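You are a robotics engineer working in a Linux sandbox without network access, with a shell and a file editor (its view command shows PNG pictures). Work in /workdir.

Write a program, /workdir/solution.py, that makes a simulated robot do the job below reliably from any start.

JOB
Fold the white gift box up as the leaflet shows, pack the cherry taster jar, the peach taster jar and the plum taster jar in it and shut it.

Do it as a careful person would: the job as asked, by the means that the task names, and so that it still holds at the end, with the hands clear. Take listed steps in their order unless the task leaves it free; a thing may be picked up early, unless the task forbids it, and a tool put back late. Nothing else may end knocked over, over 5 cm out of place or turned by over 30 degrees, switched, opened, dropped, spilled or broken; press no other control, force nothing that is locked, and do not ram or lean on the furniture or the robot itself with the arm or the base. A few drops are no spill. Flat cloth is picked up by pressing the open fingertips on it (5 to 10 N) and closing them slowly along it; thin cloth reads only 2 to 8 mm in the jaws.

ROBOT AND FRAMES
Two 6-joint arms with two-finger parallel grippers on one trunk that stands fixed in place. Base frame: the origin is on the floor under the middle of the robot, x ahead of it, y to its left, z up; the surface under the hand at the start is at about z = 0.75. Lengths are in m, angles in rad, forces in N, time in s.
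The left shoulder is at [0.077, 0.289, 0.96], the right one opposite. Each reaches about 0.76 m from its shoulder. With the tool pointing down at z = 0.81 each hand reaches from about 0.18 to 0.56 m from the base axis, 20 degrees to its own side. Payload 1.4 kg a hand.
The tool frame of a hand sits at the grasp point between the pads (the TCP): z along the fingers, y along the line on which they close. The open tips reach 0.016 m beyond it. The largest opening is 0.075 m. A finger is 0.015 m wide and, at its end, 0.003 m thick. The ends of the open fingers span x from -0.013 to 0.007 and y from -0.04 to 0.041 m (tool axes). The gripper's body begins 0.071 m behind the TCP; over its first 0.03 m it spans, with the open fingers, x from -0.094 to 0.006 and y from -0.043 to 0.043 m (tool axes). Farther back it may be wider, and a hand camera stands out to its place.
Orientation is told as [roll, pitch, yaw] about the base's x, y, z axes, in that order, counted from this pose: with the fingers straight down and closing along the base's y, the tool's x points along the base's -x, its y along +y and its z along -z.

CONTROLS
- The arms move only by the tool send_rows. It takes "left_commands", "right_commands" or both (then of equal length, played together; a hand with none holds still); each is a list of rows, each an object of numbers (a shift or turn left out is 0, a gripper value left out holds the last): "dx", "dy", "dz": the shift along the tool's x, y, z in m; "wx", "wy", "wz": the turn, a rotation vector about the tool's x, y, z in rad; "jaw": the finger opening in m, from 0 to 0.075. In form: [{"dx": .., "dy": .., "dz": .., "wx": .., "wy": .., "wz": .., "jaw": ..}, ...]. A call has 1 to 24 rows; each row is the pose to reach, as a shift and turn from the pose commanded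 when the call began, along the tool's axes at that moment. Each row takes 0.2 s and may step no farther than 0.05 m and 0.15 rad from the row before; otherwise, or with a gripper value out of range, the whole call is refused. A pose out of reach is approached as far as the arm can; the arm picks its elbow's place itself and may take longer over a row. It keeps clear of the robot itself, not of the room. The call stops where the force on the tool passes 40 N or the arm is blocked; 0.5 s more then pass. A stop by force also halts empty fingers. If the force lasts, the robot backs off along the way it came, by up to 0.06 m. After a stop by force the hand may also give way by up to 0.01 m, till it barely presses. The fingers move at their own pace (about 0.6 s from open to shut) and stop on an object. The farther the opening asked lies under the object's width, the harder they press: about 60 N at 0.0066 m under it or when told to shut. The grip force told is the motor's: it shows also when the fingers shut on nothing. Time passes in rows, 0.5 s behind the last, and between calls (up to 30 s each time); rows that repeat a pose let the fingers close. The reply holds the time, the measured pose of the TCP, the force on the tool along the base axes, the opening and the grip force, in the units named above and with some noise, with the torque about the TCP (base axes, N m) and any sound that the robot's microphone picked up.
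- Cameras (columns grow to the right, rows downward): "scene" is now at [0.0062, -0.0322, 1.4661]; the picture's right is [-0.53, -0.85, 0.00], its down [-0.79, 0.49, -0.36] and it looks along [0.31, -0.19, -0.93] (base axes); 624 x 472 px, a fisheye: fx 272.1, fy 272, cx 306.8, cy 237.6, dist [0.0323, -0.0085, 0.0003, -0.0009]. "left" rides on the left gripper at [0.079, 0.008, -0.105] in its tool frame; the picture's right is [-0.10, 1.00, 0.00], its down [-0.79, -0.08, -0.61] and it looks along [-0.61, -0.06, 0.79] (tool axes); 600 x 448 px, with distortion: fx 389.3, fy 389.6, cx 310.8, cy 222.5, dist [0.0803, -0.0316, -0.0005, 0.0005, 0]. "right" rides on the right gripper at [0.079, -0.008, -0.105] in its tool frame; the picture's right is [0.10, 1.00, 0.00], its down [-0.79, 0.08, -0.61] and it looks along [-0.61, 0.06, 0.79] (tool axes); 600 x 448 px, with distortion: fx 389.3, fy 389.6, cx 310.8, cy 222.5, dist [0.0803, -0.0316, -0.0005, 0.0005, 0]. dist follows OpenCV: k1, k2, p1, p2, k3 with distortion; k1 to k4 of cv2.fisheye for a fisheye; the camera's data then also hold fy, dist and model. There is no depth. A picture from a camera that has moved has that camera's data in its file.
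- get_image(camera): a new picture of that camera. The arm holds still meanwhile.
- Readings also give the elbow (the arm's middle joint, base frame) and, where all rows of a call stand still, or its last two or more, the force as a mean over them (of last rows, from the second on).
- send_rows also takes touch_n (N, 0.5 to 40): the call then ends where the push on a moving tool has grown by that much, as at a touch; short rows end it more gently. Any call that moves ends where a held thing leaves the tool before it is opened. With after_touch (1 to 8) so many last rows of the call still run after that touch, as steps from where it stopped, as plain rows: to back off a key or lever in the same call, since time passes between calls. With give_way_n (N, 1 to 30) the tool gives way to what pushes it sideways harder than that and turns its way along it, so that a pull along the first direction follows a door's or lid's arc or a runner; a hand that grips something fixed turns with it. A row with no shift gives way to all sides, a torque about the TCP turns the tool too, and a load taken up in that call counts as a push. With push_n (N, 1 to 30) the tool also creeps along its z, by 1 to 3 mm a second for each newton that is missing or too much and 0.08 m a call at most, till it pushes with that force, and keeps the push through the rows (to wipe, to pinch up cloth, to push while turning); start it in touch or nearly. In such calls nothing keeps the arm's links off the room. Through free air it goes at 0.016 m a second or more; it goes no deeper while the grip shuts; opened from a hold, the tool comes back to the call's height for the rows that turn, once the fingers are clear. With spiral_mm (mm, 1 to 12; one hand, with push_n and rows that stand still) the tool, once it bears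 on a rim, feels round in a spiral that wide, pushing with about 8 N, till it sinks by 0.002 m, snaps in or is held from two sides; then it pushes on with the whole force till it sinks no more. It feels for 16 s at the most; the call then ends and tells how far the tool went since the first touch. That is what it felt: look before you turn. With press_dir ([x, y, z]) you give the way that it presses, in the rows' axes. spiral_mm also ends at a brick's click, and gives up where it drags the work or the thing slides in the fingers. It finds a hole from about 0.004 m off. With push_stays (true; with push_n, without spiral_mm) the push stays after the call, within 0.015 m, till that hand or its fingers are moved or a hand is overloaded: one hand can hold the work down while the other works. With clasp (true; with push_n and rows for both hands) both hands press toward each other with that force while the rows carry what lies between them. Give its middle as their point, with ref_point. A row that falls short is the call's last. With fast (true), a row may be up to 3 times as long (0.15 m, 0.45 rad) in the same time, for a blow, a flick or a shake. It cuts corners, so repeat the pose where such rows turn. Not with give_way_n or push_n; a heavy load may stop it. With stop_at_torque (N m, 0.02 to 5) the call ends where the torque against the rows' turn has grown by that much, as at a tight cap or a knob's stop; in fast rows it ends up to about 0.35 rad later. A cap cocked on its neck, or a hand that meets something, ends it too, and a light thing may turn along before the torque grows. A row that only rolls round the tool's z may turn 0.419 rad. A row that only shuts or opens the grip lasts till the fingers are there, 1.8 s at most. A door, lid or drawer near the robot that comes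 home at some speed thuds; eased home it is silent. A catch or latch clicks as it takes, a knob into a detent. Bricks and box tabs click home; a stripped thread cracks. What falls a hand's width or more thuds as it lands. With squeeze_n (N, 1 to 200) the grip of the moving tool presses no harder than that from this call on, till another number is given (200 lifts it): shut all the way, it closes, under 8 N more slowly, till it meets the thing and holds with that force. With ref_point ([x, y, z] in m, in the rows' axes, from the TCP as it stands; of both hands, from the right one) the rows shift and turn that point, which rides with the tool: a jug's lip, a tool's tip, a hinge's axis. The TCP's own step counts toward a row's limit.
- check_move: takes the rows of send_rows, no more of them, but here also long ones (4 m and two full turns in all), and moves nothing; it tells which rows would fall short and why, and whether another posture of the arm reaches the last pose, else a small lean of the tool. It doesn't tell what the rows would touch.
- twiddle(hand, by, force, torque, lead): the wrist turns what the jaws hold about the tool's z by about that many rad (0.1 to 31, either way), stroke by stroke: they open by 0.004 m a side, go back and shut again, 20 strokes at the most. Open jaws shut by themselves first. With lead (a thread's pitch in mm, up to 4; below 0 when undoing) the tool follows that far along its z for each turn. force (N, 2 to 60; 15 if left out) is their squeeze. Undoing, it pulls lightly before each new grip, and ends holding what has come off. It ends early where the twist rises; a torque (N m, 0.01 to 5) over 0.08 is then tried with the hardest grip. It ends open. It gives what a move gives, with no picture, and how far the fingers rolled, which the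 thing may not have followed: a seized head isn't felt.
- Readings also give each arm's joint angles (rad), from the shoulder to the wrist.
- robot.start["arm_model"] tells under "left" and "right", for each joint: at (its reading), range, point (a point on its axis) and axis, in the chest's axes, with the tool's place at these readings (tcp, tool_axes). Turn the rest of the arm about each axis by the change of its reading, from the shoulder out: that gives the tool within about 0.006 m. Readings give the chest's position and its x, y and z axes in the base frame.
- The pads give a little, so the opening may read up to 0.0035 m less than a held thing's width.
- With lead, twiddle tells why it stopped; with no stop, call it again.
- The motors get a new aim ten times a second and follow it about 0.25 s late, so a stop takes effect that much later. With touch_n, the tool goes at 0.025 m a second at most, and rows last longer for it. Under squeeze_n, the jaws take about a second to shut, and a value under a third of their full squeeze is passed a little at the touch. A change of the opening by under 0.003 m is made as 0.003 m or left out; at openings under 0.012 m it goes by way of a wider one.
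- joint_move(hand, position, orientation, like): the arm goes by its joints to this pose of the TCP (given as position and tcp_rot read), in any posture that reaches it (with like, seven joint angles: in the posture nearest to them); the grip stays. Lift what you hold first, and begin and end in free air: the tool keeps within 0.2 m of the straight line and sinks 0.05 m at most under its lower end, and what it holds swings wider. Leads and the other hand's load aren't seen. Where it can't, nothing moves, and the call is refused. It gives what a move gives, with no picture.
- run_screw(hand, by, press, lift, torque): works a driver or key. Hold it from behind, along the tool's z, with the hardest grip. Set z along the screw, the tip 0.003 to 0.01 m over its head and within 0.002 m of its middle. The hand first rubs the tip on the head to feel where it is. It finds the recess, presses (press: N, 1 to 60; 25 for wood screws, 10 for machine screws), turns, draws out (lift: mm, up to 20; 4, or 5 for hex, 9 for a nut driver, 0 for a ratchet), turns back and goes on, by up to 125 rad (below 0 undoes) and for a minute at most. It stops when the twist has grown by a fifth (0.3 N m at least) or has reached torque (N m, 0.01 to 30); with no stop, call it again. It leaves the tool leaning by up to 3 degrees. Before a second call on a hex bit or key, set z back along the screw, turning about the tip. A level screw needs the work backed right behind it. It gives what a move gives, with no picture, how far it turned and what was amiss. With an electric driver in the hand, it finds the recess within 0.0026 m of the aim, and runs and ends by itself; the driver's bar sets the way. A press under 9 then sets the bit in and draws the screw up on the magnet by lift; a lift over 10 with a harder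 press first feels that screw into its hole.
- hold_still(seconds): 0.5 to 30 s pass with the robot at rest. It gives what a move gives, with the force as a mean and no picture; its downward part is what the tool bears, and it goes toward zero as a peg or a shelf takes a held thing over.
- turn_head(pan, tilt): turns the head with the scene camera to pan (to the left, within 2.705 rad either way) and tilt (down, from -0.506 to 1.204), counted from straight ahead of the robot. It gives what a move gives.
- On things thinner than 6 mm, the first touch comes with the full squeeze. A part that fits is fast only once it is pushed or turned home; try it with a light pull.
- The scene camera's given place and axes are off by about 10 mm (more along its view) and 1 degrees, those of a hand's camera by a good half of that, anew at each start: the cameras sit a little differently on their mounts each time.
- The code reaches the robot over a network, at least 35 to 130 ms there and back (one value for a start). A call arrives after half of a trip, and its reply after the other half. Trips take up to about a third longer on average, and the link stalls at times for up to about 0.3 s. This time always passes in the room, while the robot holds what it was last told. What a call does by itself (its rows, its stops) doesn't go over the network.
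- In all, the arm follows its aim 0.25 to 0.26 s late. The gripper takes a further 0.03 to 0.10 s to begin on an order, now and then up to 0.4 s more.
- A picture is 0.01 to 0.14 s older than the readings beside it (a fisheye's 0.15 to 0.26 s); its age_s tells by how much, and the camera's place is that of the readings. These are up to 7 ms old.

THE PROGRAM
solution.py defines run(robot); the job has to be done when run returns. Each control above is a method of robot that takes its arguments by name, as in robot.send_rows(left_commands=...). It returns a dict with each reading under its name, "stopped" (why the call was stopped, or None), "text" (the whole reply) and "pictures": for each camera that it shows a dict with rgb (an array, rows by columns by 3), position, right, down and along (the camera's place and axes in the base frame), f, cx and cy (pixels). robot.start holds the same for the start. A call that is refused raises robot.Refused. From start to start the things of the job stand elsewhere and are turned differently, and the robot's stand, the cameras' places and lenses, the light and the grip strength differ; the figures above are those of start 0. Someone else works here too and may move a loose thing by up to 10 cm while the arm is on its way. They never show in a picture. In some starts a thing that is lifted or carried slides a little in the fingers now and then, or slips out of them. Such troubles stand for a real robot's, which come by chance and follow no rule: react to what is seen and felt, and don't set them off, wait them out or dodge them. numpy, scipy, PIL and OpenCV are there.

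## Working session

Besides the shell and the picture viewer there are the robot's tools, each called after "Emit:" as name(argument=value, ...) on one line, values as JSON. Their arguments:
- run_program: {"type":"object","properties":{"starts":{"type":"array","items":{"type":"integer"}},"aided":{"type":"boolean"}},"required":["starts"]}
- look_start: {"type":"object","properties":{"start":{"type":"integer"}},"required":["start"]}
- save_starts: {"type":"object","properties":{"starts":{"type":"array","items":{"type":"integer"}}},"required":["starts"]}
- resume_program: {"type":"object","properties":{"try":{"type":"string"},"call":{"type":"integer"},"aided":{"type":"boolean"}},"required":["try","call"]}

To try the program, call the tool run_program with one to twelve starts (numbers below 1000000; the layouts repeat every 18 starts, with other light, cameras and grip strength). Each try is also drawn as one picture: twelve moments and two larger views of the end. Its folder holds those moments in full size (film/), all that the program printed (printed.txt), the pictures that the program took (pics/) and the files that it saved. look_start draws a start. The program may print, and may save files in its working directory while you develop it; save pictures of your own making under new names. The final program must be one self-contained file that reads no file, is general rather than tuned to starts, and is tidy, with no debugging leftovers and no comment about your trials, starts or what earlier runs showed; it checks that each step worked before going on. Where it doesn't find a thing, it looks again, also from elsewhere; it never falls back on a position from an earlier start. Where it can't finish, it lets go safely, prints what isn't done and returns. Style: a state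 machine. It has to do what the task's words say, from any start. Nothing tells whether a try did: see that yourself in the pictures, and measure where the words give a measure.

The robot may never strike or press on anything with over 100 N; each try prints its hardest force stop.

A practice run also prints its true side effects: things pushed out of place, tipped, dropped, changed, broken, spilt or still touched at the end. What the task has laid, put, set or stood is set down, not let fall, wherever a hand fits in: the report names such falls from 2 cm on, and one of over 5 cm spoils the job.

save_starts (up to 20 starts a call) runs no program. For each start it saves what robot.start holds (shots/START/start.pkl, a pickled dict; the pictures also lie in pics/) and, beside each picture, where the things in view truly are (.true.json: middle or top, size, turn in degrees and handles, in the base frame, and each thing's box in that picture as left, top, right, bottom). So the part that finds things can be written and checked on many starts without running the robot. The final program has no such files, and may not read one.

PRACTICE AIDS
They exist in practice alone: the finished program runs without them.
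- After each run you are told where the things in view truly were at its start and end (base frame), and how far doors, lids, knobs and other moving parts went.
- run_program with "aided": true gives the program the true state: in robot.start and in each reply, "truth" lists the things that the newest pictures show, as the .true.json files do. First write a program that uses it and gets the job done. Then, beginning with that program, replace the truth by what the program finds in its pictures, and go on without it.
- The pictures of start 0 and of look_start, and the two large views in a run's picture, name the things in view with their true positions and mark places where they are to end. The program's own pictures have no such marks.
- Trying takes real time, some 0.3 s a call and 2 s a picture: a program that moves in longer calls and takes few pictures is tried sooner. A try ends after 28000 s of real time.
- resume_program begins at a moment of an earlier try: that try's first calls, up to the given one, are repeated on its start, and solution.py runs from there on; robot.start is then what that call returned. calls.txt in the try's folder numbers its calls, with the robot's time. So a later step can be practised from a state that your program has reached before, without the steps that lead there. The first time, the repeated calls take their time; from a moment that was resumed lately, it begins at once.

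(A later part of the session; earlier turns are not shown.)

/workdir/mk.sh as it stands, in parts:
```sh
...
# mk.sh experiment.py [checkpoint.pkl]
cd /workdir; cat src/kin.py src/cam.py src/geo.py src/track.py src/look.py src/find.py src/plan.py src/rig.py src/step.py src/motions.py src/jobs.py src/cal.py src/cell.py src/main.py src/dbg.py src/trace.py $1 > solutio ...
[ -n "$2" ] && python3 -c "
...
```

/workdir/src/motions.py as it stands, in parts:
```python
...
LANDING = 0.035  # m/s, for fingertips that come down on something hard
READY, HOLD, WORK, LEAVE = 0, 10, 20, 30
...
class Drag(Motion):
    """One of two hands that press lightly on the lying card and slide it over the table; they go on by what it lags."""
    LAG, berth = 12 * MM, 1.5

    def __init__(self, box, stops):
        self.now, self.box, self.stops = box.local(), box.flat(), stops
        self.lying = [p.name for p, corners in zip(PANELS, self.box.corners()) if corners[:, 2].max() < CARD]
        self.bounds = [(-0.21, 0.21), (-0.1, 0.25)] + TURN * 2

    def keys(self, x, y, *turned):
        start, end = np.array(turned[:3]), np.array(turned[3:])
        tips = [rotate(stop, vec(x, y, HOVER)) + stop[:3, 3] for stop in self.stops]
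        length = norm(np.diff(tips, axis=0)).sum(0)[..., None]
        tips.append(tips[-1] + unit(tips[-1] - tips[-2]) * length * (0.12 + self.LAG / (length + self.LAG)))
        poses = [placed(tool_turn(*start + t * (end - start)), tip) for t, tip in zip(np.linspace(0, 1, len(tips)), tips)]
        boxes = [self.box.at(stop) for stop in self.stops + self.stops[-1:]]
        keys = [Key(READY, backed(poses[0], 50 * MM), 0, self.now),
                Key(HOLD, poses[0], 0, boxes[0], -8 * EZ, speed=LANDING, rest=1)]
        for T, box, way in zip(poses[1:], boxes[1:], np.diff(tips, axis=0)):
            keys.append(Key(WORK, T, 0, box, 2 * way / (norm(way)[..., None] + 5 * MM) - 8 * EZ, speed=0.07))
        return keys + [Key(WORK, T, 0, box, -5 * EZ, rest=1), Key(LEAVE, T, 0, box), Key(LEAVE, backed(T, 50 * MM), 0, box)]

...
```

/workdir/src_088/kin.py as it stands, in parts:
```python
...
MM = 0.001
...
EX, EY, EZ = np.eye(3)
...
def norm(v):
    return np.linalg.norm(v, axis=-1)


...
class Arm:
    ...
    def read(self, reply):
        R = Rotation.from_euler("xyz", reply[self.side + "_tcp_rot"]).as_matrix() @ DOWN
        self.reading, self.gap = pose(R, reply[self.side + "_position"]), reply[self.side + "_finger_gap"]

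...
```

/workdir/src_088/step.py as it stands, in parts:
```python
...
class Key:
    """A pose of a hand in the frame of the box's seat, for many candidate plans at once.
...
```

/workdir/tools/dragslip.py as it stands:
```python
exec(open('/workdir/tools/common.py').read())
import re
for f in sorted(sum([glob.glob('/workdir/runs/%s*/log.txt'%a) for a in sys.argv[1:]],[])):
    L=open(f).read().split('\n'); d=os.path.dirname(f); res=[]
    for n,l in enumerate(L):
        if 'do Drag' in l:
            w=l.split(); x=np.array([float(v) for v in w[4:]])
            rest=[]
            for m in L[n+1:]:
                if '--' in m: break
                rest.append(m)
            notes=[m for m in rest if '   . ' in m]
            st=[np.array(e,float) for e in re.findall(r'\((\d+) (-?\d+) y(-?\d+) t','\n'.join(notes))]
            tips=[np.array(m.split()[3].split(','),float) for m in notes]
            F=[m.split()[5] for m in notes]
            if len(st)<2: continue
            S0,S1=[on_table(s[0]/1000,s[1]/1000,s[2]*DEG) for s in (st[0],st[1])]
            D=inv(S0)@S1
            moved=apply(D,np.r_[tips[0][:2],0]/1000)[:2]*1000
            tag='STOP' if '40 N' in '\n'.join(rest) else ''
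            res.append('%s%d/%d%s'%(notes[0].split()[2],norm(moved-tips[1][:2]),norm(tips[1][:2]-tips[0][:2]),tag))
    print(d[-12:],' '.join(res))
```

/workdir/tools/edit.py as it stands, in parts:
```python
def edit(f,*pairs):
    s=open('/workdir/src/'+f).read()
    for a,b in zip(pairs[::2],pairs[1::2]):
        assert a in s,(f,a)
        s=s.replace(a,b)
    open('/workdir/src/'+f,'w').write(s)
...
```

```bash
cd /workdir && cat > /tmp/e.py <<'E'
exec(open('/workdir/tools/edit.py').read())
edit('motions.py','''    """One of two hands that press lightly on the lying card and slide it over the table; they go on by what it lags."""
    LAG, berth = 12 * MM, 1.5
''','''    """One of two hands that press on the lying card and slide it over the table; they go on by what it lags."""
    LAG, PRESS, berth = 12 * MM, -12 * EZ, 1.5
''','''boxes[0], -8 * EZ, speed=LANDING''','''boxes[0], self.PRESS, speed=LANDING''',
'''2 * way / (norm(way)[..., None] + 5 * MM) - 8 * EZ, speed=0.07))
        return keys + [Key(WORK, T, 0, box, -5 * EZ, rest=1)''','''3.5 * way / (norm(way)[..., None] + 5 * MM) + self.PRESS, speed=0.05))
        return keys + [Key(WORK, T, 0, box, 0.6 * self.PRESS, rest=1)''')
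E
python3 /tmp/e.py; ./mk.sh exp/e46.py; cp -r src src_091; cat exp/e46.py
```

```text
def run(robot):
    Traced(Counted(robot)).run()
```

Emit:
run_program(starts=[162,163,164,165,166,167,168,169,170,171], aided=true)

```text
start 162: the program ran to its end; ended at 2068 s after 822 calls; force stops 0; side effects: none; picture: runs/091_start162/film.png
truly, at the start (base frame, m): white gift box middle [0.439, 0.144, 0.751], turned 48.0 degrees; cherry taster jar middle [0.357, -0.165, 0.773], turned -96.0 degrees; white gift box inside top [0.437, 0.146, 0.753], turned 48.0 degrees; peach taster jar middle [0.437, -0.173, 0.773], turned -96.0 degrees; plum taster jar middle [0.517, -0.181, 0.773], turned -96.0 degrees; taster jar tray middle [0.437, -0.173, 0.755], turned -96.0 degrees; white gift box left back ear middle [0.304, 0.114, 0.751], turned to 0.0 degrees (shut 90.0, open 0.0); white gift box left outer wall middle [0.357, 0.051, 0.751], turned to -0.0 degrees (shut 90.0, open 0.0); white gift box left lid wing middle [0.249, 0.175, 0.751], turned to 0.0 degrees (shut 90.0, open 0.0); white gift box left wall top middle [0.334, 0.026, 0.751], turned to -0.0 degrees (shut 90.0, open 0.0); white gift box back wall middle [0.378, 0.199, 0.751], turned to -0.0 degrees (shut 90.0, open 0.0); white gift box left inner wall middle [0.312, 0.002, 0.751], turned to -0.0 degrees (shut 90.0, open 0.0); white gift box lid middle [0.319, 0.252, 0.751], turned to -0.0 degrees (shut 90.0, open 0.0); white gift box left front ear middle [0.424, 0.006, 0.751], turned to -0.0 degrees (shut 90.0, open 0.0); white gift box front wall middle [0.5, 0.089, 0.751], turned to 0.0 degrees (shut 90.0, open 0.0); white gift box tuck flap middle [0.262, 0.303,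 0.751], turned to -0.0 degrees (shut 90.0, open 0.0)
truly, at the end (base frame, m): white gift box middle [0.389, 0.037, 0.751], turned -125.0 degrees; cherry taster jar middle [0.382, 0.034, 0.772], turned 11.0 degrees; white gift box inside top [0.393, 0.035, 0.753], turned -125.0 degrees; peach taster jar middle [0.407, 0.071, 0.772], turned -167.0 degrees; plum taster jar middle [0.516, -0.181, 0.773], turned -96.0 degrees; white gift box right lid wing middle [0.372, -0.078, 0.863], turned to -0.5 degrees (shut 90.0, open 0.0); taster jar tray middle [0.437, -0.173, 0.755], turned -96.0 degrees; white gift box left wall top middle [0.441, 0.111, 0.813], turned to 83.8 degrees (shut 90.0, open 0.0); white gift box left outer wall middle [0.443, 0.113, 0.782], turned to 89.6 degrees (shut 90.0, open 0.0); white gift box left inner wall middle [0.439, 0.108, 0.784], turned to 95.5 degrees (shut 90.0, open 0.0); white gift box front wall middle [0.348, 0.066, 0.782], turned to 90.9 degrees (shut 90.0, open 0.0); white gift box left lid wing middle [0.492, 0.092, 0.862], turned to 0.5 degrees (shut 90.0, open 0.0); white gift box right wall top middle [0.337, -0.037, 0.813], turned to 82.0 degrees (shut 90.0, open 0.0)
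truly, parts that move: white gift box left back ear turns from 90 (shut) to 0 (open) degrees: 0 at the start, -7.6 to 159.5 on the way, 89.5 at the end; white gift box left outer wall turns from 90 (shut) to 0 (open) degrees: -0 at the start, -0 to 90.4 on the way, 89.6 at the end; white gift box left lid wing turns from 90 (shut) to 0 (open) degrees: 0 at the start, -2 to 0.6 on the way, 0.5 at the end; white gift box left wall top turns from 90 (shut) to 0 (open) degrees: -0 at the start, -0.4 to 99.1 on the way, 83.8 at the end; white gift box back wall turns from 90 (shut) to 0 (open) degrees: -0 at the start, -0 to 145 on the way, 90.1 at the end; white gift box left inner wall turns from 90 (shut) to 0 (open) degrees: -0 at the start, -0 to 110.4 on the way, 95.5 at the end; white gift box lid turns from 90 (shut) to 0 (open) degrees: -0 at the start, -4 to 10.8 on the way, -0.9 at the end; white gift box left front ear turns from 90 (shut) to 0 (open) degrees: -0 at the start, -70.8 to 171.7 on the way, 89.5 at the end
END 2068 ['pack the plum jar', 'fold the right wing'] troubles 1 crashes 0

start 163: the program ran to its end; ended at 1570 s after 722 calls; force stops 0; side effects: none; picture: runs/091_start163/film.png
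truly, at the start (base frame, m): white gift box middle [0.388, 0.21, 0.751], turned -102.0 degrees; cherry taster jar middle [0.422, -0.252, 0.773], turned 51.0 degrees; white gift box inside top [0.392, 0.209, 0.753], turned -102.0 degrees; peach taster jar middle [0.359, -0.202, 0.773], turned 51.0 degrees; plum taster jar middle [0.297, -0.152, 0.773], turned 51.0 degrees; taster jar tray middle [0.359, -0.202, 0.755], turned 51.0 degrees; white gift box right front ear middle [0.286, 0.116, 0.751], turned to -0.0 degrees (shut 90.0, open 0.0); white gift box front wall middle [0.308, 0.226, 0.751], turned to 0.0 degrees (shut 90.0, open 0.0); white gift box right outer wall middle [0.363, 0.088, 0.751], turned to -0.0 degrees (shut 90.0, open 0.0); white gift box right inner wall middle [0.349, 0.023, 0.751], turned to -0.0 degrees (shut 90.0, open 0.0); white gift box right wall top middle [0.356, 0.055, 0.751], turned to -0.0 degrees (shut 90.0, open 0.0); white gift box right back ear middle [0.444, 0.083, 0.751], turned to 0.0 degrees (shut 90.0, open 0.0); white gift box back wall middle [0.468, 0.193, 0.751], turned to -0.0 degrees (shut 90.0, open 0.0); white gift box left front ear middle [0.332, 0.336, 0.751], turned to -0.0 degrees (shut 90.0, open 0.0); white gift box left outer wall middle [0.413, 0.331, 0.751], turned to -0.0 degrees (shut 90.0, open 0.0); white gift box right lid wing middle [0.526, 0.075, 0.751], turned to 0.0 degrees (shut 90.0, open 0.0)
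truly, at the end (base frame, m): white gift box middle [0.417, 0.018, 0.751], turned -81.0 degrees; taster jar tray middle [0.359, -0.202, 0.755], turned 51.0 degrees; white gift box left wall top middle [0.403, 0.108, 0.812], turned to 94.6 degrees (shut 90.0, open 0.0); white gift box left outer wall middle [0.403, 0.111, 0.782], turned to 89.6 degrees (shut 90.0, open 0.0); white gift box left inner wall middle [0.404, 0.104, 0.782], turned to 84.7 degrees (shut 90.0, open 0.0); white gift box left lid wing middle [0.406, 0.1, 0.788], turned to 89.5 degrees (shut 90.0, open 0.0); white gift box right wall top middle [0.431, -0.071, 0.813], turned to 85.6 degrees (shut 90.0, open 0.0); white gift box right outer wall middle [0.431, -0.074, 0.782], turned to 89.6 degrees (shut 90.0, open 0.0)
truly, parts that move: white gift box right front ear turns from 90 (shut) to 0 (open) degrees: -0 at the start, -75.6 to 165.5 on the way, 89.4 at the end; white gift box front wall turns from 90 (shut) to 0 (open) degrees: 0 at the start, 0 to 160.2 on the way, 89.2 at the end; white gift box right outer wall turns from 90 (shut) to 0 (open) degrees: -0 at the start, -0 to 90.1 on the way, 89.6 at the end; white gift box right inner wall turns from 90 (shut) to 0 (open) degrees: -0 at the start, -0 to 107.6 on the way, 93.7 at the end; white gift box right wall top turns from 90 (shut) to 0 (open) degrees: -0 at the start, -0.1 to 98.5 on the way, 85.6 at the end; white gift box right back ear turns from 90 (shut) to 0 (open) degrees: 0 at the start, -22.5 to 155.6 on the way, 89.4 at the end; white gift box back wall turns from 90 (shut) to 0 (open) degrees: -0 at the start, -0 to 146.1 on the way, 91.2 at the end; white gift box left front ear turns from 90 (shut) to 0 (open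) degrees: -0 at the start, -75.6 to 171.9 on the way, 89.5 at the end
END 1569 [] troubles 0 crashes 0

start 164: the program ran to its end; ended at 1512 s after 701 calls; force stops 1, the hardest at 40 N; side effects: none; picture: runs/091_start164/film.png
truly, at the start (base frame, m): white gift box middle [0.389, 0.171, 0.751], turned -64.0 degrees; cherry taster jar middle [0.385, -0.25, 0.773], turned -68.0 degrees; white gift box inside top [0.393, 0.173, 0.753], turned -64.0 degrees; peach taster jar middle [0.459, -0.22, 0.773], turned -68.0 degrees; plum taster jar middle [0.533, -0.189, 0.773], turned -68.0 degrees; white gift box front wall middle [0.315, 0.136, 0.751], turned to 0.0 degrees (shut 90.0, open 0.0); white gift box right front ear middle [0.365, 0.035, 0.751], turned to -0.0 degrees (shut 90.0, open 0.0); white gift box right outer wall middle [0.443, 0.06, 0.751], turned to -0.0 degrees (shut 90.0, open 0.0); white gift box left front ear middle [0.267, 0.238, 0.751], turned to -0.0 degrees (shut 90.0, open 0.0); white gift box right wall top middle [0.458, 0.029, 0.751], turned to -0.0 degrees (shut 90.0, open 0.0); white gift box back wall middle [0.463, 0.207, 0.751], turned to -0.0 degrees (shut 90.0, open 0.0); white gift box left outer wall middle [0.335, 0.283, 0.751], turned to -0.0 degrees (shut 90.0, open 0.0); white gift box right inner wall middle [0.472, 0.0, 0.751], turned to -0.0 degrees (shut 90.0, open 0.0); white gift box right back ear middle [0.51, 0.105, 0.751], turned to 0.0 degrees (shut 90.0, open 0.0); white gift box left wall top middle [0.32, 0.313, 0.751], turned to -0.0 degrees (shut 90.0, open 0.0); white gift box left back ear middle [0.412, 0.308, 0.751], turned to 0.0 degrees (shut 90.0, open 0.0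)
truly, at the end (base frame, m): taster jar tray middle [0.459, -0.22, 0.755], turned -67.0 degrees; white gift box left wall top middle [0.405, 0.103, 0.812], turned to 94.3 degrees (shut 90.0, open 0.0); white gift box left front ear middle [0.375, 0.1, 0.781], turned to 89.4 degrees (shut 90.0, open 0.0); white gift box left outer wall middle [0.404, 0.106, 0.782], turned to 89.6 degrees (shut 90.0, open 0.0); white gift box left inner wall middle [0.405, 0.099, 0.782], turned to 85.0 degrees (shut 90.0, open 0.0); white gift box left lid wing middle [0.407, 0.095, 0.788], turned to 89.0 degrees (shut 90.0, open 0.0); white gift box right wall top middle [0.424, -0.076, 0.813], turned to 85.2 degrees (shut 90.0, open 0.0); white gift box right front ear middle [0.395, -0.079, 0.781], turned to 89.4 degrees (shut 90.0, open 0.0); white gift box right outer wall middle [0.425, -0.08, 0.782], turned to 89.6 degrees (shut 90.0, open 0.0); white gift box right inner wall middle [0.424, -0.073, 0.783], turned to 94.1 degrees (shut 90.0, open 0.0); white gift box right lid wing middle [0.425, -0.068, 0.788], turned to 89.0 degrees (shut 90.0, open 0.0)
truly, parts that move: white gift box front wall turns from 90 (shut) to 0 (open) degrees: 0 at the start, 0 to 147.9 on the way, 89.2 at the end; white gift box right front ear turns from 90 (shut) to 0 (open) degrees: -0 at the start, -31.8 to 167.2 on the way, 89.4 at the end; white gift box right outer wall turns from 90 (shut) to 0 (open) degrees: -0 at the start, -0 to 90.4 on the way, 89.6 at the end; white gift box left front ear turns from 90 (shut) to 0 (open) degrees: -0 at the start, -31.8 to 167.8 on the way, 89.4 at the end; white gift box right wall top turns from 90 (shut) to 0 (open) degrees: -0 at the start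, -0 to 98.9 on the way, 85.2 at the end; white gift box back wall turns from 90 (shut) to 0 (open) degrees: -0 at the start, -0 to 145.2 on the way, 91.2 at the end; white gift box left outer wall turns from 90 (shut) to 0 (open) degrees: -0 at the start, -0 to 90.4 on the way, 89.6 at the end; white gift box right inner wall turns from 90 (shut) to 0 (open) degrees: -0 at the start, -0.1 to 103.3 on the way, 94.1 at the end
END 1511 [] troubles 1 crashes 0

start 165: the program ran to its end; ended at 1541 s after 729 calls; force stops 0; side effects: none; picture: runs/091_start165/film.png
truly, at the start (base frame, m): white gift box middle [0.393, 0.142, 0.751], turned -56.0 degrees; cherry taster jar middle [0.543, -0.19, 0.773], turned 86.0 degrees; white gift box inside top [0.396, 0.145, 0.753], turned -56.0 degrees; peach taster jar middle [0.463, -0.185, 0.773], turned 86.0 degrees; plum taster jar middle [0.383, -0.18, 0.773], turned 86.0 degrees; white gift box front wall middle [0.325, 0.097, 0.751], turned to 0.0 degrees (shut 90.0, open 0.0); white gift box left front ear middle [0.263, 0.19, 0.751], turned to -0.0 degrees (shut 90.0, open 0.0); white gift box right front ear middle [0.389, 0.004, 0.751], turned to -0.0 degrees (shut 90.0, open 0.0); white gift box left outer wall middle [0.324, 0.245, 0.751], turned to -0.0 degrees (shut 90.0, open 0.0); white gift box right outer wall middle [0.462, 0.04, 0.751], turned to -0.0 degrees (shut 90.0, open 0.0); white gift box back wall middle [0.461, 0.188, 0.751], turned to -0.0 degrees (shut 90.0, open 0.0); white gift box left wall top middle [0.305, 0.273, 0.751], turned to -0.0 degrees (shut 90.0, open 0.0); white gift box right wall top middle [0.481, 0.012, 0.751], turned to -0.0 degrees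 (shut 90.0, open 0.0); white gift box left back ear middle [0.397, 0.281, 0.751], turned to 0.0 degrees (shut 90.0, open 0.0); white gift box left inner wall middle [0.286, 0.3, 0.751], turned to -0.0 degrees (shut 90.0, open 0.0); white gift box right back ear middle [0.523, 0.094, 0.751], turned to 0.0 degrees (shut 90.0, open 0.0)
truly, at the end (base frame, m): white gift box middle [0.41, 0.011, 0.751], turned -83.0 degrees; white gift box left wall top middle [0.399, 0.1, 0.812], turned to 94.8 degrees (shut 90.0, open 0.0); white gift box left front ear middle [0.37, 0.097, 0.781], turned to 89.4 degrees (shut 90.0, open 0.0); taster jar tray middle [0.463, -0.185, 0.755], turned 86.0 degrees; white gift box left outer wall middle [0.399, 0.104, 0.782], turned to 89.6 degrees (shut 90.0, open 0.0); white gift box left inner wall middle [0.4, 0.097, 0.782], turned to 84.5 degrees (shut 90.0, open 0.0); white gift box left lid wing middle [0.402, 0.092, 0.788], turned to 91.6 degrees (shut 90.0, open 0.0); white gift box right wall top middle [0.42, -0.079, 0.813], turned to 84.6 degrees (shut 90.0, open 0.0); white gift box right outer wall middle [0.421, -0.082, 0.782], turned to 89.6 degrees (shut 90.0, open 0.0)
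truly, parts that move: white gift box front wall turns from 90 (shut) to 0 (open) degrees: 0 at the start, 0 to 159.3 on the way, 89.2 at the end; white gift box left front ear turns from 90 (shut) to 0 (open) degrees: -0 at the start, -72.4 to 170.2 on the way, 89.4 at the end; white gift box right front ear turns from 90 (shut) to 0 (open) degrees: -0 at the start, -72.4 to 161.7 on the way, 89.4 at the end; white gift box left outer wall turns from 90 (shut) to 0 (open) degrees: -0 at the start, -0 to 90.2 on the way, 89.6 at the end; white gift box right outer wall turns from 90 (shut) to 0 (open) degrees: -0 at the start, -7.1 to 90.3 on the way, 89.6 at the end; white gift box back wall turns from 90 (shut) to 0 (open) degrees: -0 at the start, -0 to 145.6 on the way, 91.2 at the end; white gift box left wall top turns from 90 (shut) to 0 (open) degrees: -0 at the start, -0 to 98.5 on the way, 94.8 at the end; white gift box right wall top turns from 90 (shut) to 0 (open) degrees: -0 at the start, -0 to 98.5 on the way, 84.6 at the end
END 1541 [] troubles 0 crashes 0

start 166: the program ran to its end; ended at 1513 s after 709 calls; force stops 0; side effects: none; picture: runs/091_start166/film.png
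truly, at the start (base frame, m): white gift box middle [0.408, 0.2, 0.751], turned -83.0 degrees; cherry taster jar middle [0.442, -0.189, 0.773], turned 154.0 degrees; white gift box inside top [0.412, 0.201, 0.753], turned -83.0 degrees; peach taster jar middle [0.408, -0.261, 0.773], turned 154.0 degrees; plum taster jar middle [0.373, -0.333, 0.773], turned 154.0 degrees; white gift box right front ear middle [0.342, 0.079, 0.751], turned to -0.0 degrees (shut 90.0, open 0.0); white gift box front wall middle [0.327, 0.19, 0.751], turned to 0.0 degrees (shut 90.0, open 0.0); white gift box right outer wall middle [0.423, 0.077, 0.751], turned to -0.0 degrees (shut 90.0, open 0.0); white gift box right wall top middle [0.427, 0.044, 0.751], turned to -0.0 degrees (shut 90.0, open 0.0); white gift box right inner wall middle [0.431, 0.011, 0.751], turned to -0.0 degrees (shut 90.0, open 0.0); white gift box left front ear middle [0.314, 0.302, 0.751], turned to -0.0 degrees (shut 90.0, open 0.0); white gift box right back ear middle [0.502, 0.099, 0.751], turned to 0.0 degrees (shut 90.0, open 0.0); white gift box back wall middle [0.49, 0.21, 0.751], turned to -0.0 degrees (shut 90.0, open 0.0); white gift box left outer wall middle [0.393, 0.323, 0.751], turned to -0.0 degrees (shut 90.0, open 0.0); white gift box left wall top middle [0.389, 0.357, 0.751], turned to -0.0 degrees (shut 90.0, open 0.0); white gift box left back ear middle [0.474, 0.322, 0.751], turned to 0.0 degrees (shut 90.0, open 0.0)
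truly, at the end (base frame, m): taster jar tray middle [0.408, -0.261, 0.755], turned 154.0 degrees; white gift box left wall top middle [0.354, 0.09, 0.812], turned to 93.8 degrees (shut 90.0, open 0.0); white gift box left outer wall middle [0.353, 0.094, 0.782], turned to 89.6 degrees (shut 90.0, open 0.0); white gift box left inner wall middle [0.355, 0.087, 0.782], turned to 85.5 degrees (shut 90.0, open 0.0); white gift box left lid wing middle [0.357, 0.082, 0.788], turned to 92.6 degrees (shut 90.0, open 0.0); white gift box right wall top middle [0.396, -0.085, 0.813], turned to 84.8 degrees (shut 90.0, open 0.0); white gift box right outer wall middle [0.397, -0.088, 0.782], turned to 89.6 degrees (shut 90.0, open 0.0); white gift box right inner wall middle [0.395, -0.081, 0.783], turned to 94.5 degrees (shut 90.0, open 0.0)
truly, parts that move: white gift box right front ear turns from 90 (shut) to 0 (open) degrees: -0 at the start, -73.4 to 171.9 on the way, 89.5 at the end; white gift box front wall turns from 90 (shut) to 0 (open) degrees: 0 at the start, 0 to 159.6 on the way, 89.2 at the end; white gift box right outer wall turns from 90 (shut) to 0 (open) degrees: -0 at the start, -0 to 90.3 on the way, 89.6 at the end; white gift box right wall top turns from 90 (shut) to 0 (open) degrees: -0 at the start, -0 to 98.8 on the way, 84.8 at the end; white gift box right inner wall turns from 90 (shut) to 0 (open) degrees: -0 at the start, -0 to 110.1 on the way, 94.5 at the end; white gift box left front ear turns from 90 (shut) to 0 (open) degrees: -0 at the start, -73.4 to 172 on the way, 89.4 at the end; white gift box right back ear turns from 90 (shut) to 0 (open) degrees: 0 at the start, -8.4 to 150.1 on the way, 89.4 at the end; white gift box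 back wall turns from 90 (shut) to 0 (open) degrees: -0 at the start, -0 to 145.5 on the way, 91.2 at the end
END 1512 [] troubles 0 crashes 0

start 167: the program ran to its end; ended at 1528 s after 698 calls; force stops 0; side effects: none; picture: runs/091_start167/film.png
truly, at the start (base frame, m): white gift box middle [0.33, 0.211, 0.751], turned -83.0 degrees; cherry taster jar middle [0.422, -0.318, 0.773], turned -15.0 degrees; white gift box inside top [0.334, 0.212, 0.753], turned -83.0 degrees; peach taster jar middle [0.443, -0.24, 0.773], turned -15.0 degrees; plum taster jar middle [0.464, -0.163, 0.773], turned -15.0 degrees; white gift box right outer wall middle [0.344, 0.088, 0.751], turned to -0.0 degrees (shut 90.0, open 0.0); white gift box right front ear middle [0.263, 0.091, 0.751], turned to -0.0 degrees (shut 90.0, open 0.0); white gift box right wall top middle [0.348, 0.055, 0.751], turned to -0.0 degrees (shut 90.0, open 0.0); white gift box right inner wall middle [0.352, 0.022, 0.751], turned to -0.0 degrees (shut 90.0, open 0.0); white gift box right back ear middle [0.423, 0.109, 0.751], turned to 0.0 degrees (shut 90.0, open 0.0); white gift box front wall middle [0.249, 0.202, 0.751], turned to 0.0 degrees (shut 90.0, open 0.0); white gift box back wall middle [0.412, 0.221, 0.751], turned to -0.0 degrees (shut 90.0, open 0.0); white gift box right lid wing middle [0.504, 0.126, 0.751], turned to 0.0 degrees (shut 90.0, open 0.0); white gift box lid middle [0.492, 0.23, 0.751], turned to -0.0 degrees (shut 90.0, open 0.0); white gift box left front ear middle [0.238, 0.314, 0.751], turned to -0.0 degrees (shut 90.0, open 0.0); white gift box left outer wall middle [0.316, 0.335, 0.751], turned to -0.0 degrees (shut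 90.0, open 0.0)
truly, at the end (base frame, m): white gift box middle [0.393, 0.017, 0.751], turned -73.0 degrees; taster jar tray middle [0.443, -0.24, 0.755], turned -15.0 degrees; white gift box left wall top middle [0.367, 0.104, 0.812], turned to 93.5 degrees (shut 90.0, open 0.0); white gift box left outer wall middle [0.366, 0.107, 0.782], turned to 89.6 degrees (shut 90.0, open 0.0); white gift box left front ear middle [0.339, 0.095, 0.781], turned to 89.4 degrees (shut 90.0, open 0.0); white gift box left inner wall middle [0.368, 0.1, 0.782], turned to 85.8 degrees (shut 90.0, open 0.0); white gift box left lid wing middle [0.371, 0.095, 0.788], turned to 92.8 degrees (shut 90.0, open 0.0); white gift box right wall top middle [0.418, -0.069, 0.813], turned to 86.0 degrees (shut 90.0, open 0.0); white gift box right outer wall middle [0.419, -0.072, 0.782], turned to 89.6 degrees (shut 90.0, open 0.0); white gift box right inner wall middle [0.417, -0.065, 0.783], turned to 93.3 degrees (shut 90.0, open 0.0); white gift box right lid wing middle [0.417, -0.061, 0.788], turned to 89.5 degrees (shut 90.0, open 0.0)
truly, parts that move: white gift box right outer wall turns from 90 (shut) to 0 (open) degrees: -0 at the start, -0 to 90.4 on the way, 89.6 at the end; white gift box right front ear turns from 90 (shut) to 0 (open) degrees: -0 at the start, -23.5 to 163.2 on the way, 89.4 at the end; white gift box right wall top turns from 90 (shut) to 0 (open) degrees: -0 at the start, -0 to 98.6 on the way, 86 at the end; white gift box right inner wall turns from 90 (shut) to 0 (open) degrees: -0 at the start, -0 to 110.3 on the way, 93.3 at the end; white gift box right back ear turns from 90 (shut) to 0 (open) degrees: 0 at the start, -8.3 to 156.2 on the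 way, 89.5 at the end; white gift box front wall turns from 90 (shut) to 0 (open) degrees: 0 at the start, 0 to 144.9 on the way, 89.2 at the end; white gift box back wall turns from 90 (shut) to 0 (open) degrees: -0 at the start, -0 to 145.5 on the way, 91.2 at the end; white gift box right lid wing turns from 90 (shut) to 0 (open) degrees: 0 at the start, -0.5 to 149.9 on the way, 89.5 at the end
END 1528 [] troubles 0 crashes 0

start 168: the program ran to its end; ended at 1463 s after 659 calls; force stops 0; side effects: none; picture: runs/091_start168/film.png
truly, at the start (base frame, m): white gift box middle [0.406, 0.162, 0.751], turned -138.0 degrees; cherry taster jar middle [0.336, -0.274, 0.773], turned -104.0 degrees; white gift box inside top [0.408, 0.159, 0.753], turned -138.0 degrees; peach taster jar middle [0.414, -0.293, 0.773], turned -104.0 degrees; plum taster jar middle [0.491, -0.312, 0.773], turned -104.0 degrees; white gift box right wall top middle [0.288, 0.056, 0.751], turned to -0.0 degrees (shut 90.0, open 0.0); white gift box right inner wall middle [0.264, 0.034, 0.751], turned to -0.0 degrees (shut 90.0, open 0.0); white gift box right outer wall middle [0.314, 0.079, 0.751], turned to -0.0 degrees (shut 90.0, open 0.0); white gift box right front ear middle [0.268, 0.146, 0.751], turned to -0.0 degrees (shut 90.0, open 0.0); white gift box right back ear middle [0.376, 0.027, 0.751], turned to 0.0 degrees (shut 90.0, open 0.0); white gift box front wall middle [0.351, 0.223, 0.751], turned to 0.0 degrees (shut 90.0, open 0.0); white gift box right lid wing middle [0.437, -0.029, 0.751], turned to 0.0 degrees (shut 90.0, open 0.0); white gift box back wall middle [0.461, 0.101, 0.751], turned to -0.0 degrees (shut 90.0, open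 0.0); white gift box lid middle [0.515, 0.041, 0.751], turned to -0.0 degrees (shut 90.0, open 0.0); taster jar tray middle [0.414, -0.293, 0.755], turned -104.0 degrees; white gift box left front ear middle [0.435, 0.297, 0.751], turned to -0.0 degrees (shut 90.0, open 0.0)
truly, at the end (base frame, m): white gift box middle [0.411, 0.01, 0.751], turned -83.0 degrees; taster jar tray middle [0.414, -0.293, 0.755], turned -104.0 degrees; white gift box left wall top middle [0.399, 0.1, 0.812], turned to 94.8 degrees (shut 90.0, open 0.0); white gift box left outer wall middle [0.399, 0.103, 0.782], turned to 89.6 degrees (shut 90.0, open 0.0); white gift box left inner wall middle [0.399, 0.096, 0.782], turned to 84.5 degrees (shut 90.0, open 0.0); white gift box left lid wing middle [0.402, 0.09, 0.788], turned to 93.9 degrees (shut 90.0, open 0.0); white gift box right wall top middle [0.422, -0.079, 0.813], turned to 87.8 degrees (shut 90.0, open 0.0); white gift box right outer wall middle [0.422, -0.082, 0.782], turned to 89.5 degrees (shut 90.0, open 0.0); white gift box right inner wall middle [0.422, -0.075, 0.783], turned to 91.5 degrees (shut 90.0, open 0.0)
truly, parts that move: white gift box right wall top turns from 90 (shut) to 0 (open) degrees: -0 at the start, -0 to 99 on the way, 87.8 at the end; white gift box right inner wall turns from 90 (shut) to 0 (open) degrees: -0 at the start, -0 to 109.8 on the way, 91.5 at the end; white gift box right outer wall turns from 90 (shut) to 0 (open) degrees: -0 at the start, -0 to 90.4 on the way, 89.5 at the end; white gift box right front ear turns from 90 (shut) to 0 (open) degrees: -0 at the start, -76.1 to 168.1 on the way, 89.4 at the end; white gift box right back ear turns from 90 (shut) to 0 (open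) degrees: 0 at the start, -20.8 to 155.8 on the way, 89.5 at the end; white gift box front wall turns from 90 (shut) to 0 (open) degrees: 0 at the start, 0 to 160.4 on the way, 89.2 at the end; white gift box right lid wing turns from 90 (shut) to 0 (open) degrees: 0 at the start, -0.3 to 155.5 on the way, 92.6 at the end; white gift box back wall turns from 90 (shut) to 0 (open) degrees: -0 at the start, -0 to 145.4 on the way, 91.2 at the end
END 1463 [] troubles 0 crashes 0

start 169: the program ran to its end; ended at 1653 s after 742 calls; force stops 0; side effects: none; picture: runs/091_start169/film.png
truly, at the start (base frame, m): white gift box middle [0.417, 0.014, 0.751], turned -27.0 degrees; cherry taster jar middle [0.608, -0.286, 0.773], turned 62.0 degrees; white gift box inside top [0.419, 0.018, 0.753], turned -27.0 degrees; peach taster jar middle [0.537, -0.249, 0.773], turned 62.0 degrees; plum taster jar middle [0.466, -0.211, 0.773], turned 62.0 degrees; white gift box left wall top middle [0.277, 0.087, 0.751], turned to -0.0 degrees (shut 90.0, open 0.0); white gift box left outer wall middle [0.307, 0.071, 0.751], turned to -0.0 degrees (shut 90.0, open 0.0); white gift box left inner wall middle [0.248, 0.102, 0.751], turned to -0.0 degrees (shut 90.0, open 0.0); white gift box left front ear middle [0.28, -0.006, 0.751], turned to -0.0 degrees (shut 90.0, open 0.0); white gift box left back ear middle [0.354, 0.137, 0.751], turned to 0.0 degrees (shut 90.0, open 0.0); white gift box front wall middle [0.38, -0.058, 0.751], turned to 0.0 degrees (shut 90.0, open 0.0); white gift box back wall middle [0.455, 0.087, 0.751], turned to -0.0 degrees (shut 90.0, open 0.0); white gift box left lid wing middle [0.399, 0.207, 0.751], turned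 to 0.0 degrees (shut 90.0, open 0.0); white gift box right front ear middle [0.48, -0.109, 0.751], turned to -0.0 degrees (shut 90.0, open 0.0); taster jar tray middle [0.537, -0.249, 0.755], turned 62.0 degrees; white gift box lid middle [0.492, 0.159, 0.751], turned to -0.0 degrees (shut 90.0, open 0.0)
truly, at the end (base frame, m): white gift box middle [0.411, 0.007, 0.751], turned -82.0 degrees; white gift box left wall top middle [0.399, 0.097, 0.812], turned to 94.7 degrees (shut 90.0, open 0.0); white gift box left outer wall middle [0.399, 0.1, 0.782], turned to 89.6 degrees (shut 90.0, open 0.0); white gift box left lid wing middle [0.402, 0.088, 0.788], turned to 92.6 degrees (shut 90.0, open 0.0); taster jar tray middle [0.537, -0.249, 0.755], turned 62.0 degrees; white gift box right wall top middle [0.423, -0.082, 0.813], turned to 85.6 degrees (shut 90.0, open 0.0); white gift box right outer wall middle [0.424, -0.085, 0.782], turned to 89.6 degrees (shut 90.0, open 0.0)
truly, parts that move: white gift box left wall top turns from 90 (shut) to 0 (open) degrees: -0 at the start, -0 to 98.1 on the way, 94.7 at the end; white gift box left outer wall turns from 90 (shut) to 0 (open) degrees: -0 at the start, -0 to 90.4 on the way, 89.6 at the end; white gift box left inner wall turns from 90 (shut) to 0 (open) degrees: -0 at the start, -0 to 110.3 on the way, 84.6 at the end; white gift box left front ear turns from 90 (shut) to 0 (open) degrees: -0 at the start, -73.4 to 171.2 on the way, 89.4 at the end; white gift box left back ear turns from 90 (shut) to 0 (open) degrees: 0 at the start, -22.6 to 152.9 on the way, 89.5 at the end; white gift box front wall turns from 90 (shut) to 0 (open) degrees: 0 at the start, 0 to 159.6 on the way, 89.3 at the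 end; white gift box back wall turns from 90 (shut) to 0 (open) degrees: -0 at the start, -0 to 146 on the way, 91.2 at the end; white gift box left lid wing turns from 90 (shut) to 0 (open) degrees: 0 at the start, 0 to 155.9 on the way, 92.6 at the end
END 1652 [] troubles 0 crashes 0

start 170: the program ran to its end; ended at 1731 s after 778 calls; force stops 0; side effects: none; picture: runs/091_start170/film.png
truly, at the start (base frame, m): white gift box middle [0.363, 0.217, 0.751], turned -66.0 degrees; cherry taster jar middle [0.473, -0.068, 0.773], turned -140.0 degrees; white gift box inside top [0.367, 0.218, 0.753], turned -66.0 degrees; peach taster jar middle [0.524, -0.129, 0.773], turned -140.0 degrees; plum taster jar middle [0.575, -0.191, 0.773], turned -140.0 degrees; white gift box front wall middle [0.288, 0.184, 0.751], turned to 0.0 degrees (shut 90.0, open 0.0); white gift box right front ear middle [0.335, 0.081, 0.751], turned to -0.0 degrees (shut 90.0, open 0.0); white gift box right outer wall middle [0.413, 0.103, 0.751], turned to -0.0 degrees (shut 90.0, open 0.0); white gift box right wall top middle [0.427, 0.072, 0.751], turned to -0.0 degrees (shut 90.0, open 0.0); white gift box left front ear middle [0.244, 0.287, 0.751], turned to -0.0 degrees (shut 90.0, open 0.0); white gift box right inner wall middle [0.44, 0.042, 0.751], turned to -0.0 degrees (shut 90.0, open 0.0); white gift box back wall middle [0.438, 0.25, 0.751], turned to -0.0 degrees (shut 90.0, open 0.0); white gift box right back ear middle [0.482, 0.146, 0.751], turned to 0.0 degrees (shut 90.0, open 0.0); white gift box left outer wall middle [0.313, 0.33, 0.751], turned to -0.0 degrees (shut 90.0, open 0.0); white gift box left wall top middle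 [0.299, 0.361, 0.751], turned to -0.0 degrees (shut 90.0, open 0.0); white gift box left back ear middle [0.391, 0.352, 0.751], turned to 0.0 degrees (shut 90.0, open 0.0)
truly, at the end (base frame, m): white gift box left wall top middle [0.396, 0.229, 0.813], turned to 89.5 degrees (shut 90.0, open 0.0); white gift box left outer wall middle [0.397, 0.232, 0.782], turned to 89.5 degrees (shut 90.0, open 0.0); white gift box left inner wall middle [0.394, 0.225, 0.783], turned to 89.8 degrees (shut 90.0, open 0.0); white gift box left lid wing middle [0.393, 0.219, 0.788], turned to 95.4 degrees (shut 90.0, open 0.0); white gift box front wall middle [0.314, 0.165, 0.782], turned to 89.2 degrees (shut 90.0, open 0.0); white gift box tuck flap middle [0.317, 0.164, 0.781], turned to 88.2 degrees (shut 90.0, open 0.0); white gift box lid middle [0.362, 0.145, 0.81], turned to 91.4 degrees (shut 90.0, open 0.0); gift box leaflet middle [0.565, 0.524, 0.883], turned -36.0 degrees; white gift box back wall middle [0.409, 0.126, 0.782], turned to 91.2 degrees (shut 90.0, open 0.0); white gift box right wall top middle [0.328, 0.062, 0.812], turned to 92.0 degrees (shut 90.0, open 0.0); white gift box right lid wing middle [0.333, 0.069, 0.788], turned to 91.6 degrees (shut 90.0, open 0.0); white gift box right inner wall middle [0.33, 0.065, 0.783], turned to 87.3 degrees (shut 90.0, open 0.0); white gift box right outer wall middle [0.327, 0.059, 0.782], turned to 89.6 degrees (shut 90.0, open 0.0)
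truly, parts that move: white gift box front wall turns from 90 (shut) to 0 (open) degrees: 0 at the start, 0 to 159.7 on the way, 89.2 at the end; white gift box right front ear turns from 90 (shut) to 0 (open) degrees: -0 at the start, -73.9 to 169.5 on the way, 89.4 at the end; white gift box right outer wall turns from 90 (shut) to 0 (open) degrees: -0 at the start, -0 to 90.4 on the way, 89.6 at the end; white gift box right wall top turns from 90 (shut) to 0 (open) degrees: -0 at the start, -0 to 99 on the way, 92 at the end; white gift box left front ear turns from 90 (shut) to 0 (open) degrees: -0 at the start, -73.9 to 171.9 on the way, 89.4 at the end; white gift box right inner wall turns from 90 (shut) to 0 (open) degrees: -0 at the start, -0 to 110.8 on the way, 87.3 at the end; white gift box back wall turns from 90 (shut) to 0 (open) degrees: -0 at the start, -0 to 145.7 on the way, 91.2 at the end; white gift box right back ear turns from 90 (shut) to 0 (open) degrees: 0 at the start, -8.6 to 157.1 on the way, 89.4 at the end
END 1730 [] troubles 0 crashes 0

start 171: the program ran to its end; ended at 1736 s after 757 calls; force stops 0; side effects: none; picture: runs/091_start171/film.png
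truly, at the start (base frame, m): white gift box middle [0.397, 0.162, 0.751], turned -102.0 degrees; cherry taster jar middle [0.484, -0.069, 0.773], turned -125.0 degrees; white gift box inside top [0.401, 0.161, 0.753], turned -102.0 degrees; peach taster jar middle [0.549, -0.116, 0.773], turned -125.0 degrees; plum taster jar middle [0.614, -0.162, 0.773], turned -125.0 degrees; white gift box front wall middle [0.317, 0.179, 0.751], turned to 0.0 degrees (shut 90.0, open 0.0); white gift box left front ear middle [0.341, 0.289, 0.751], turned to -0.0 degrees (shut 90.0, open 0.0); white gift box right inner wall middle [0.358, -0.025, 0.751], turned to -0.0 degrees (shut 90.0, open 0.0); white gift box left outer wall middle [0.422, 0.284, 0.751], turned to -0.0 degrees (shut 90.0, open 0.0); white gift box right front ear middle [0.295, 0.069, 0.751], turned to -0.0 degrees (shut 90.0, open 0.0); white gift box right wall top middle [0.364, 0.008, 0.751], turned to -0.0 degrees (shut 90.0, open 0.0); white gift box back wall middle [0.477, 0.145, 0.751], turned to -0.0 degrees (shut 90.0, open 0.0); white gift box left wall top middle [0.429, 0.317, 0.751], turned to -0.0 degrees (shut 90.0, open 0.0); white gift box right outer wall middle [0.371, 0.041, 0.751], turned to -0.0 degrees (shut 90.0, open 0.0); white gift box left back ear middle [0.499, 0.256, 0.751], turned to 0.0 degrees (shut 90.0, open 0.0); white gift box left inner wall middle [0.436, 0.349, 0.751], turned to -0.0 degrees (shut 90.0, open 0.0)
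truly, at the end (base frame, m): white gift box middle [0.358, 0.07, 0.751], turned -80.0 degrees; white gift box left wall top middle [0.343, 0.159, 0.812], turned to 94.1 degrees (shut 90.0, open 0.0); white gift box left outer wall middle [0.342, 0.162, 0.782], turned to 89.6 degrees (shut 90.0, open 0.0); white gift box left front ear middle [0.314, 0.154, 0.781], turned to 89.4 degrees (shut 90.0, open 0.0); white gift box left inner wall middle [0.343, 0.155, 0.782], turned to 85.2 degrees (shut 90.0, open 0.0); white gift box left lid wing middle [0.345, 0.15, 0.788], turned to 91.7 degrees (shut 90.0, open 0.0); white gift box lid middle [0.358, 0.07, 0.81], turned to 91.4 degrees (shut 90.0, open 0.0); white gift box front wall middle [0.307, 0.061, 0.782], turned to 89.2 degrees (shut 90.0, open 0.0); white gift box tuck flap middle [0.31, 0.061, 0.781], turned to 88.2 degrees (shut 90.0, open 0.0); white gift box back wall middle [0.408, 0.078, 0.782], turned to 91.2 degrees (shut 90.0, open 0.0); gift box leaflet middle [0.667, 0.454, 0.883], turned -32.0 degrees
truly, parts that move: white gift box front wall turns from 90 (shut) to 0 (open) degrees: 0 at the start, 0 to 159 on the way, 89.2 at the end; white gift box left front ear turns from 90 (shut) to 0 (open) degrees: -0 at the start, -71.5 to 170 on the way, 89.4 at the end; white gift box right inner wall turns from 90 (shut) to 0 (open) degrees: -0 at the start, -0 to 110.1 on the way, 94.3 at the end; white gift box left outer wall turns from 90 (shut) to 0 (open) degrees: -0 at the start, -0 to 90.3 on the way, 89.6 at the end; white gift box right front ear turns from 90 (shut) to 0 (open) degrees: -0 at the start, -71.5 to 163.7 on the way, 89.4 at the end; white gift box right wall top turns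 from 90 (shut) to 0 (open) degrees: -0 at the start, -0.1 to 98.5 on the way, 85 at the end; white gift box back wall turns from 90 (shut) to 0 (open) degrees: -0 at the start, -0 to 145.7 on the way, 91.2 at the end; white gift box left wall top turns from 90 (shut) to 0 (open) degrees: -0 at the start, -0 to 99 on the way, 94.1 at the end
END 1735 [] troubles 1 crashes 0
```

```bash
cd /workdir; python3 tools/dragslip.py 091; awk '/jar peach.*true/{last=NR} {L[NR]=$0} END{for(i=last;i<=NR;i++) print L[i]}' runs/091_start162/log.txt | grep -v "look\|-- PLAN\|INSPECT" | sed 's/|.*//' | cut -c1-130 | head -70; tail -3 runs/091_start162/log.txt | cut -c1-200
```

```text
091_start162 r17/77 l42/144 l12/60 l14/22 r27/56 r11/60 l20/93 r39/167 r32/136
091_start163 l35/141 r18/56
091_start164 r4/29STOP l98/207 r29/157
091_start165 l62/185 r12/154
091_start166 l17/128 l38/165 r13/139
091_start167 r24/117 l117/145 l25/103 r21/150
091_start168 r14/91
091_start169 r3/51 l8/43
091_start170 l46/151 l25/86 l17/104
091_start171 r25/144 l76/208 r33/134 r16/165
1765 jar peach 0.98 [0.409 0.076 0.753] true [[0.407, 0.071, 0.772]]
1765 plan plum: r cost 3 room 0.78 cpu 1 
1765 -- PICK_JAR n727 plum
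1775 jar plum 0.00 [ 0.218 -0.388  0.75 ] true [[0.516, -0.181, 0.773]]
1775 -- SEEK_JAR n730 plum
1778 jar plum 0.00 [ 0.138 -0.468  0.75 ] true [[0.516, -0.181, 0.773]]
1778 jar plum 0.01 [0.159 0.064 0.75 ] true [[0.516, -0.181, 0.773]]
1789 jar plum 0.00 [ 0.138 -0.468  0.75 ] true [[0.516, -0.181, 0.773]]
1802 jar plum 0.00 [ 0.25  -0.101  0.753] true [[0.516, -0.181, 0.773]]
1815 jar plum 0.00 [ 0.138 -0.468  0.75 ] true [[0.516, -0.181, 0.773]]
1821 jar plum 0.34 [ 0.31  -0.154  0.754] true [[0.516, -0.181, 0.773]]
1833 plan plum: r cost 5 room 0.76 cpu 3 
1833 -- PICK_JAR n748 plum
1846 jar plum 0.00 [ 0.25  -0.214  0.754] true [[0.516, -0.181, 0.773]]
1846 -- SEEK_JAR n751 plum
1851 jar plum 0.00 [ 0.17  -0.294  0.754] true [[0.516, -0.181, 0.773]]
1851 jar plum 0.00 [0.1   0.014 0.75 ] true [[0.516, -0.181, 0.773]]
1861 jar plum 0.33 [ 0.3   -0.173  0.75 ] true [[0.516, -0.181, 0.773]]
1876 plan plum: r cost 7 room 0.68 cpu 2 
1876 -- PICK_JAR n761 plum
1887 jar plum 0.00 [ 0.24  -0.233  0.75 ] true [[0.516, -0.181, 0.773]]
1887 -- SEEK_JAR n764 plum
1892 jar plum 0.00 [ 0.16  -0.313  0.75 ] true [[0.516, -0.181, 0.773]]
1892 jar plum 0.01 [ 0.081 -0.094  0.75 ] true [[0.516, -0.181, 0.773]]
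1903 jar plum 0.23 [ 0.295 -0.209  0.75 ] true [[0.516, -0.181, 0.773]]
1917 plan plum: r cost 5 room 0.75 cpu 1 
1917 -- PICK_JAR n774 plum
1925 jar plum 0.00 [ 0.235 -0.269  0.75 ] true [[0.516, -0.181, 0.773]]
1925 -- SEEK_JAR n777 plum
1931 jar plum 0.00 [ 0.155 -0.349  0.75 ] true [[0.516, -0.181, 0.773]]
1931 jar plum 0.01 [ 0.159 -0.348  0.75 ] true [[0.516, -0.181, 0.773]]
1941 jar plum 0.19 [ 0.294 -0.202  0.75 ] true [[0.516, -0.181, 0.773]]
1956 plan plum: r cost 7 room 0.76 cpu 2 
1956 -- PICK_JAR n788 plum
1965 jar plum 0.00 [ 0.234 -0.262  0.75 ] true [[0.516, -0.181, 0.773]]
1965 -- SEEK_JAR n791 plum
1969 jar plum 0.00 [ 0.154 -0.342  0.75 ] true [[0.516, -0.181, 0.773]]
1969 jar plum 0.01 [0.103 0.036 0.75 ] true [[0.516, -0.181, 0.773]]
1979 jar plum 0.32 [ 0.305 -0.171  0.75 ] true [[0.516, -0.181, 0.773]]
1992 plan plum: r cost 14 room 0.44 cpu 6 
1992 -- PICK_JAR n801 plum
2008 jar plum 0.00 [ 0.245 -0.231  0.75 ] true [[0.516, -0.181, 0.773]]
2008 -- SEEK_JAR n804 plum
2013 jar plum 0.00 [ 0.165 -0.311  0.75 ] true [[0.516, -0.181, 0.773]]
2013 jar plum 0.01 [ 0.496 -0.29   0.75 ] true [[0.516, -0.181, 0.773]]
2022 jar plum 0.17 [ 0.293 -0.197  0.75 ] true [[0.516, -0.181, 0.773]]
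2028 jar plum 0.00 [ 0.25  -0.101  0.753] true [[0.516, -0.181, 0.773]]
2035 jar plum 0.30 [ 0.3   -0.196  0.75 ] true [[0.516, -0.181, 0.773]]
2048 plan plum: r cost 10 room 0.49 cpu 6 
2048 -- PICK_JAR n818 plum
2064 jar plum 0.00 [ 0.24  -0.256  0.75 ] true [[0.516, -0.181, 0.773]]
2064 -- SEEK_JAR n821 plum
2064 -- FINISH n821 
Not done: pack the plum jar; fold the right wing; fold the left wing; fold the tuck; crease the tuck; crease the right wing; creas
2068 END ['pack the plum jar', 'fold the right wing', 'fold the left wing', 'fold the tuck', 'crease the tuck', 'crease the right 
2064 -- FINISH n821 
Not done: pack the plum jar; fold the right wing; fold the left wing; fold the tuck; crease the tuck; crease the right wing; crease the left wing; shut the lid
2068 END ['pack the plum jar', 'fold the right wing', 'fold the left wing', 'fold the tuck', 'crease the tuck', 'crease the right wing', 'crease the left wing', 'shut the lid'] F=91 lbe=90 lO=90 lT=84
```

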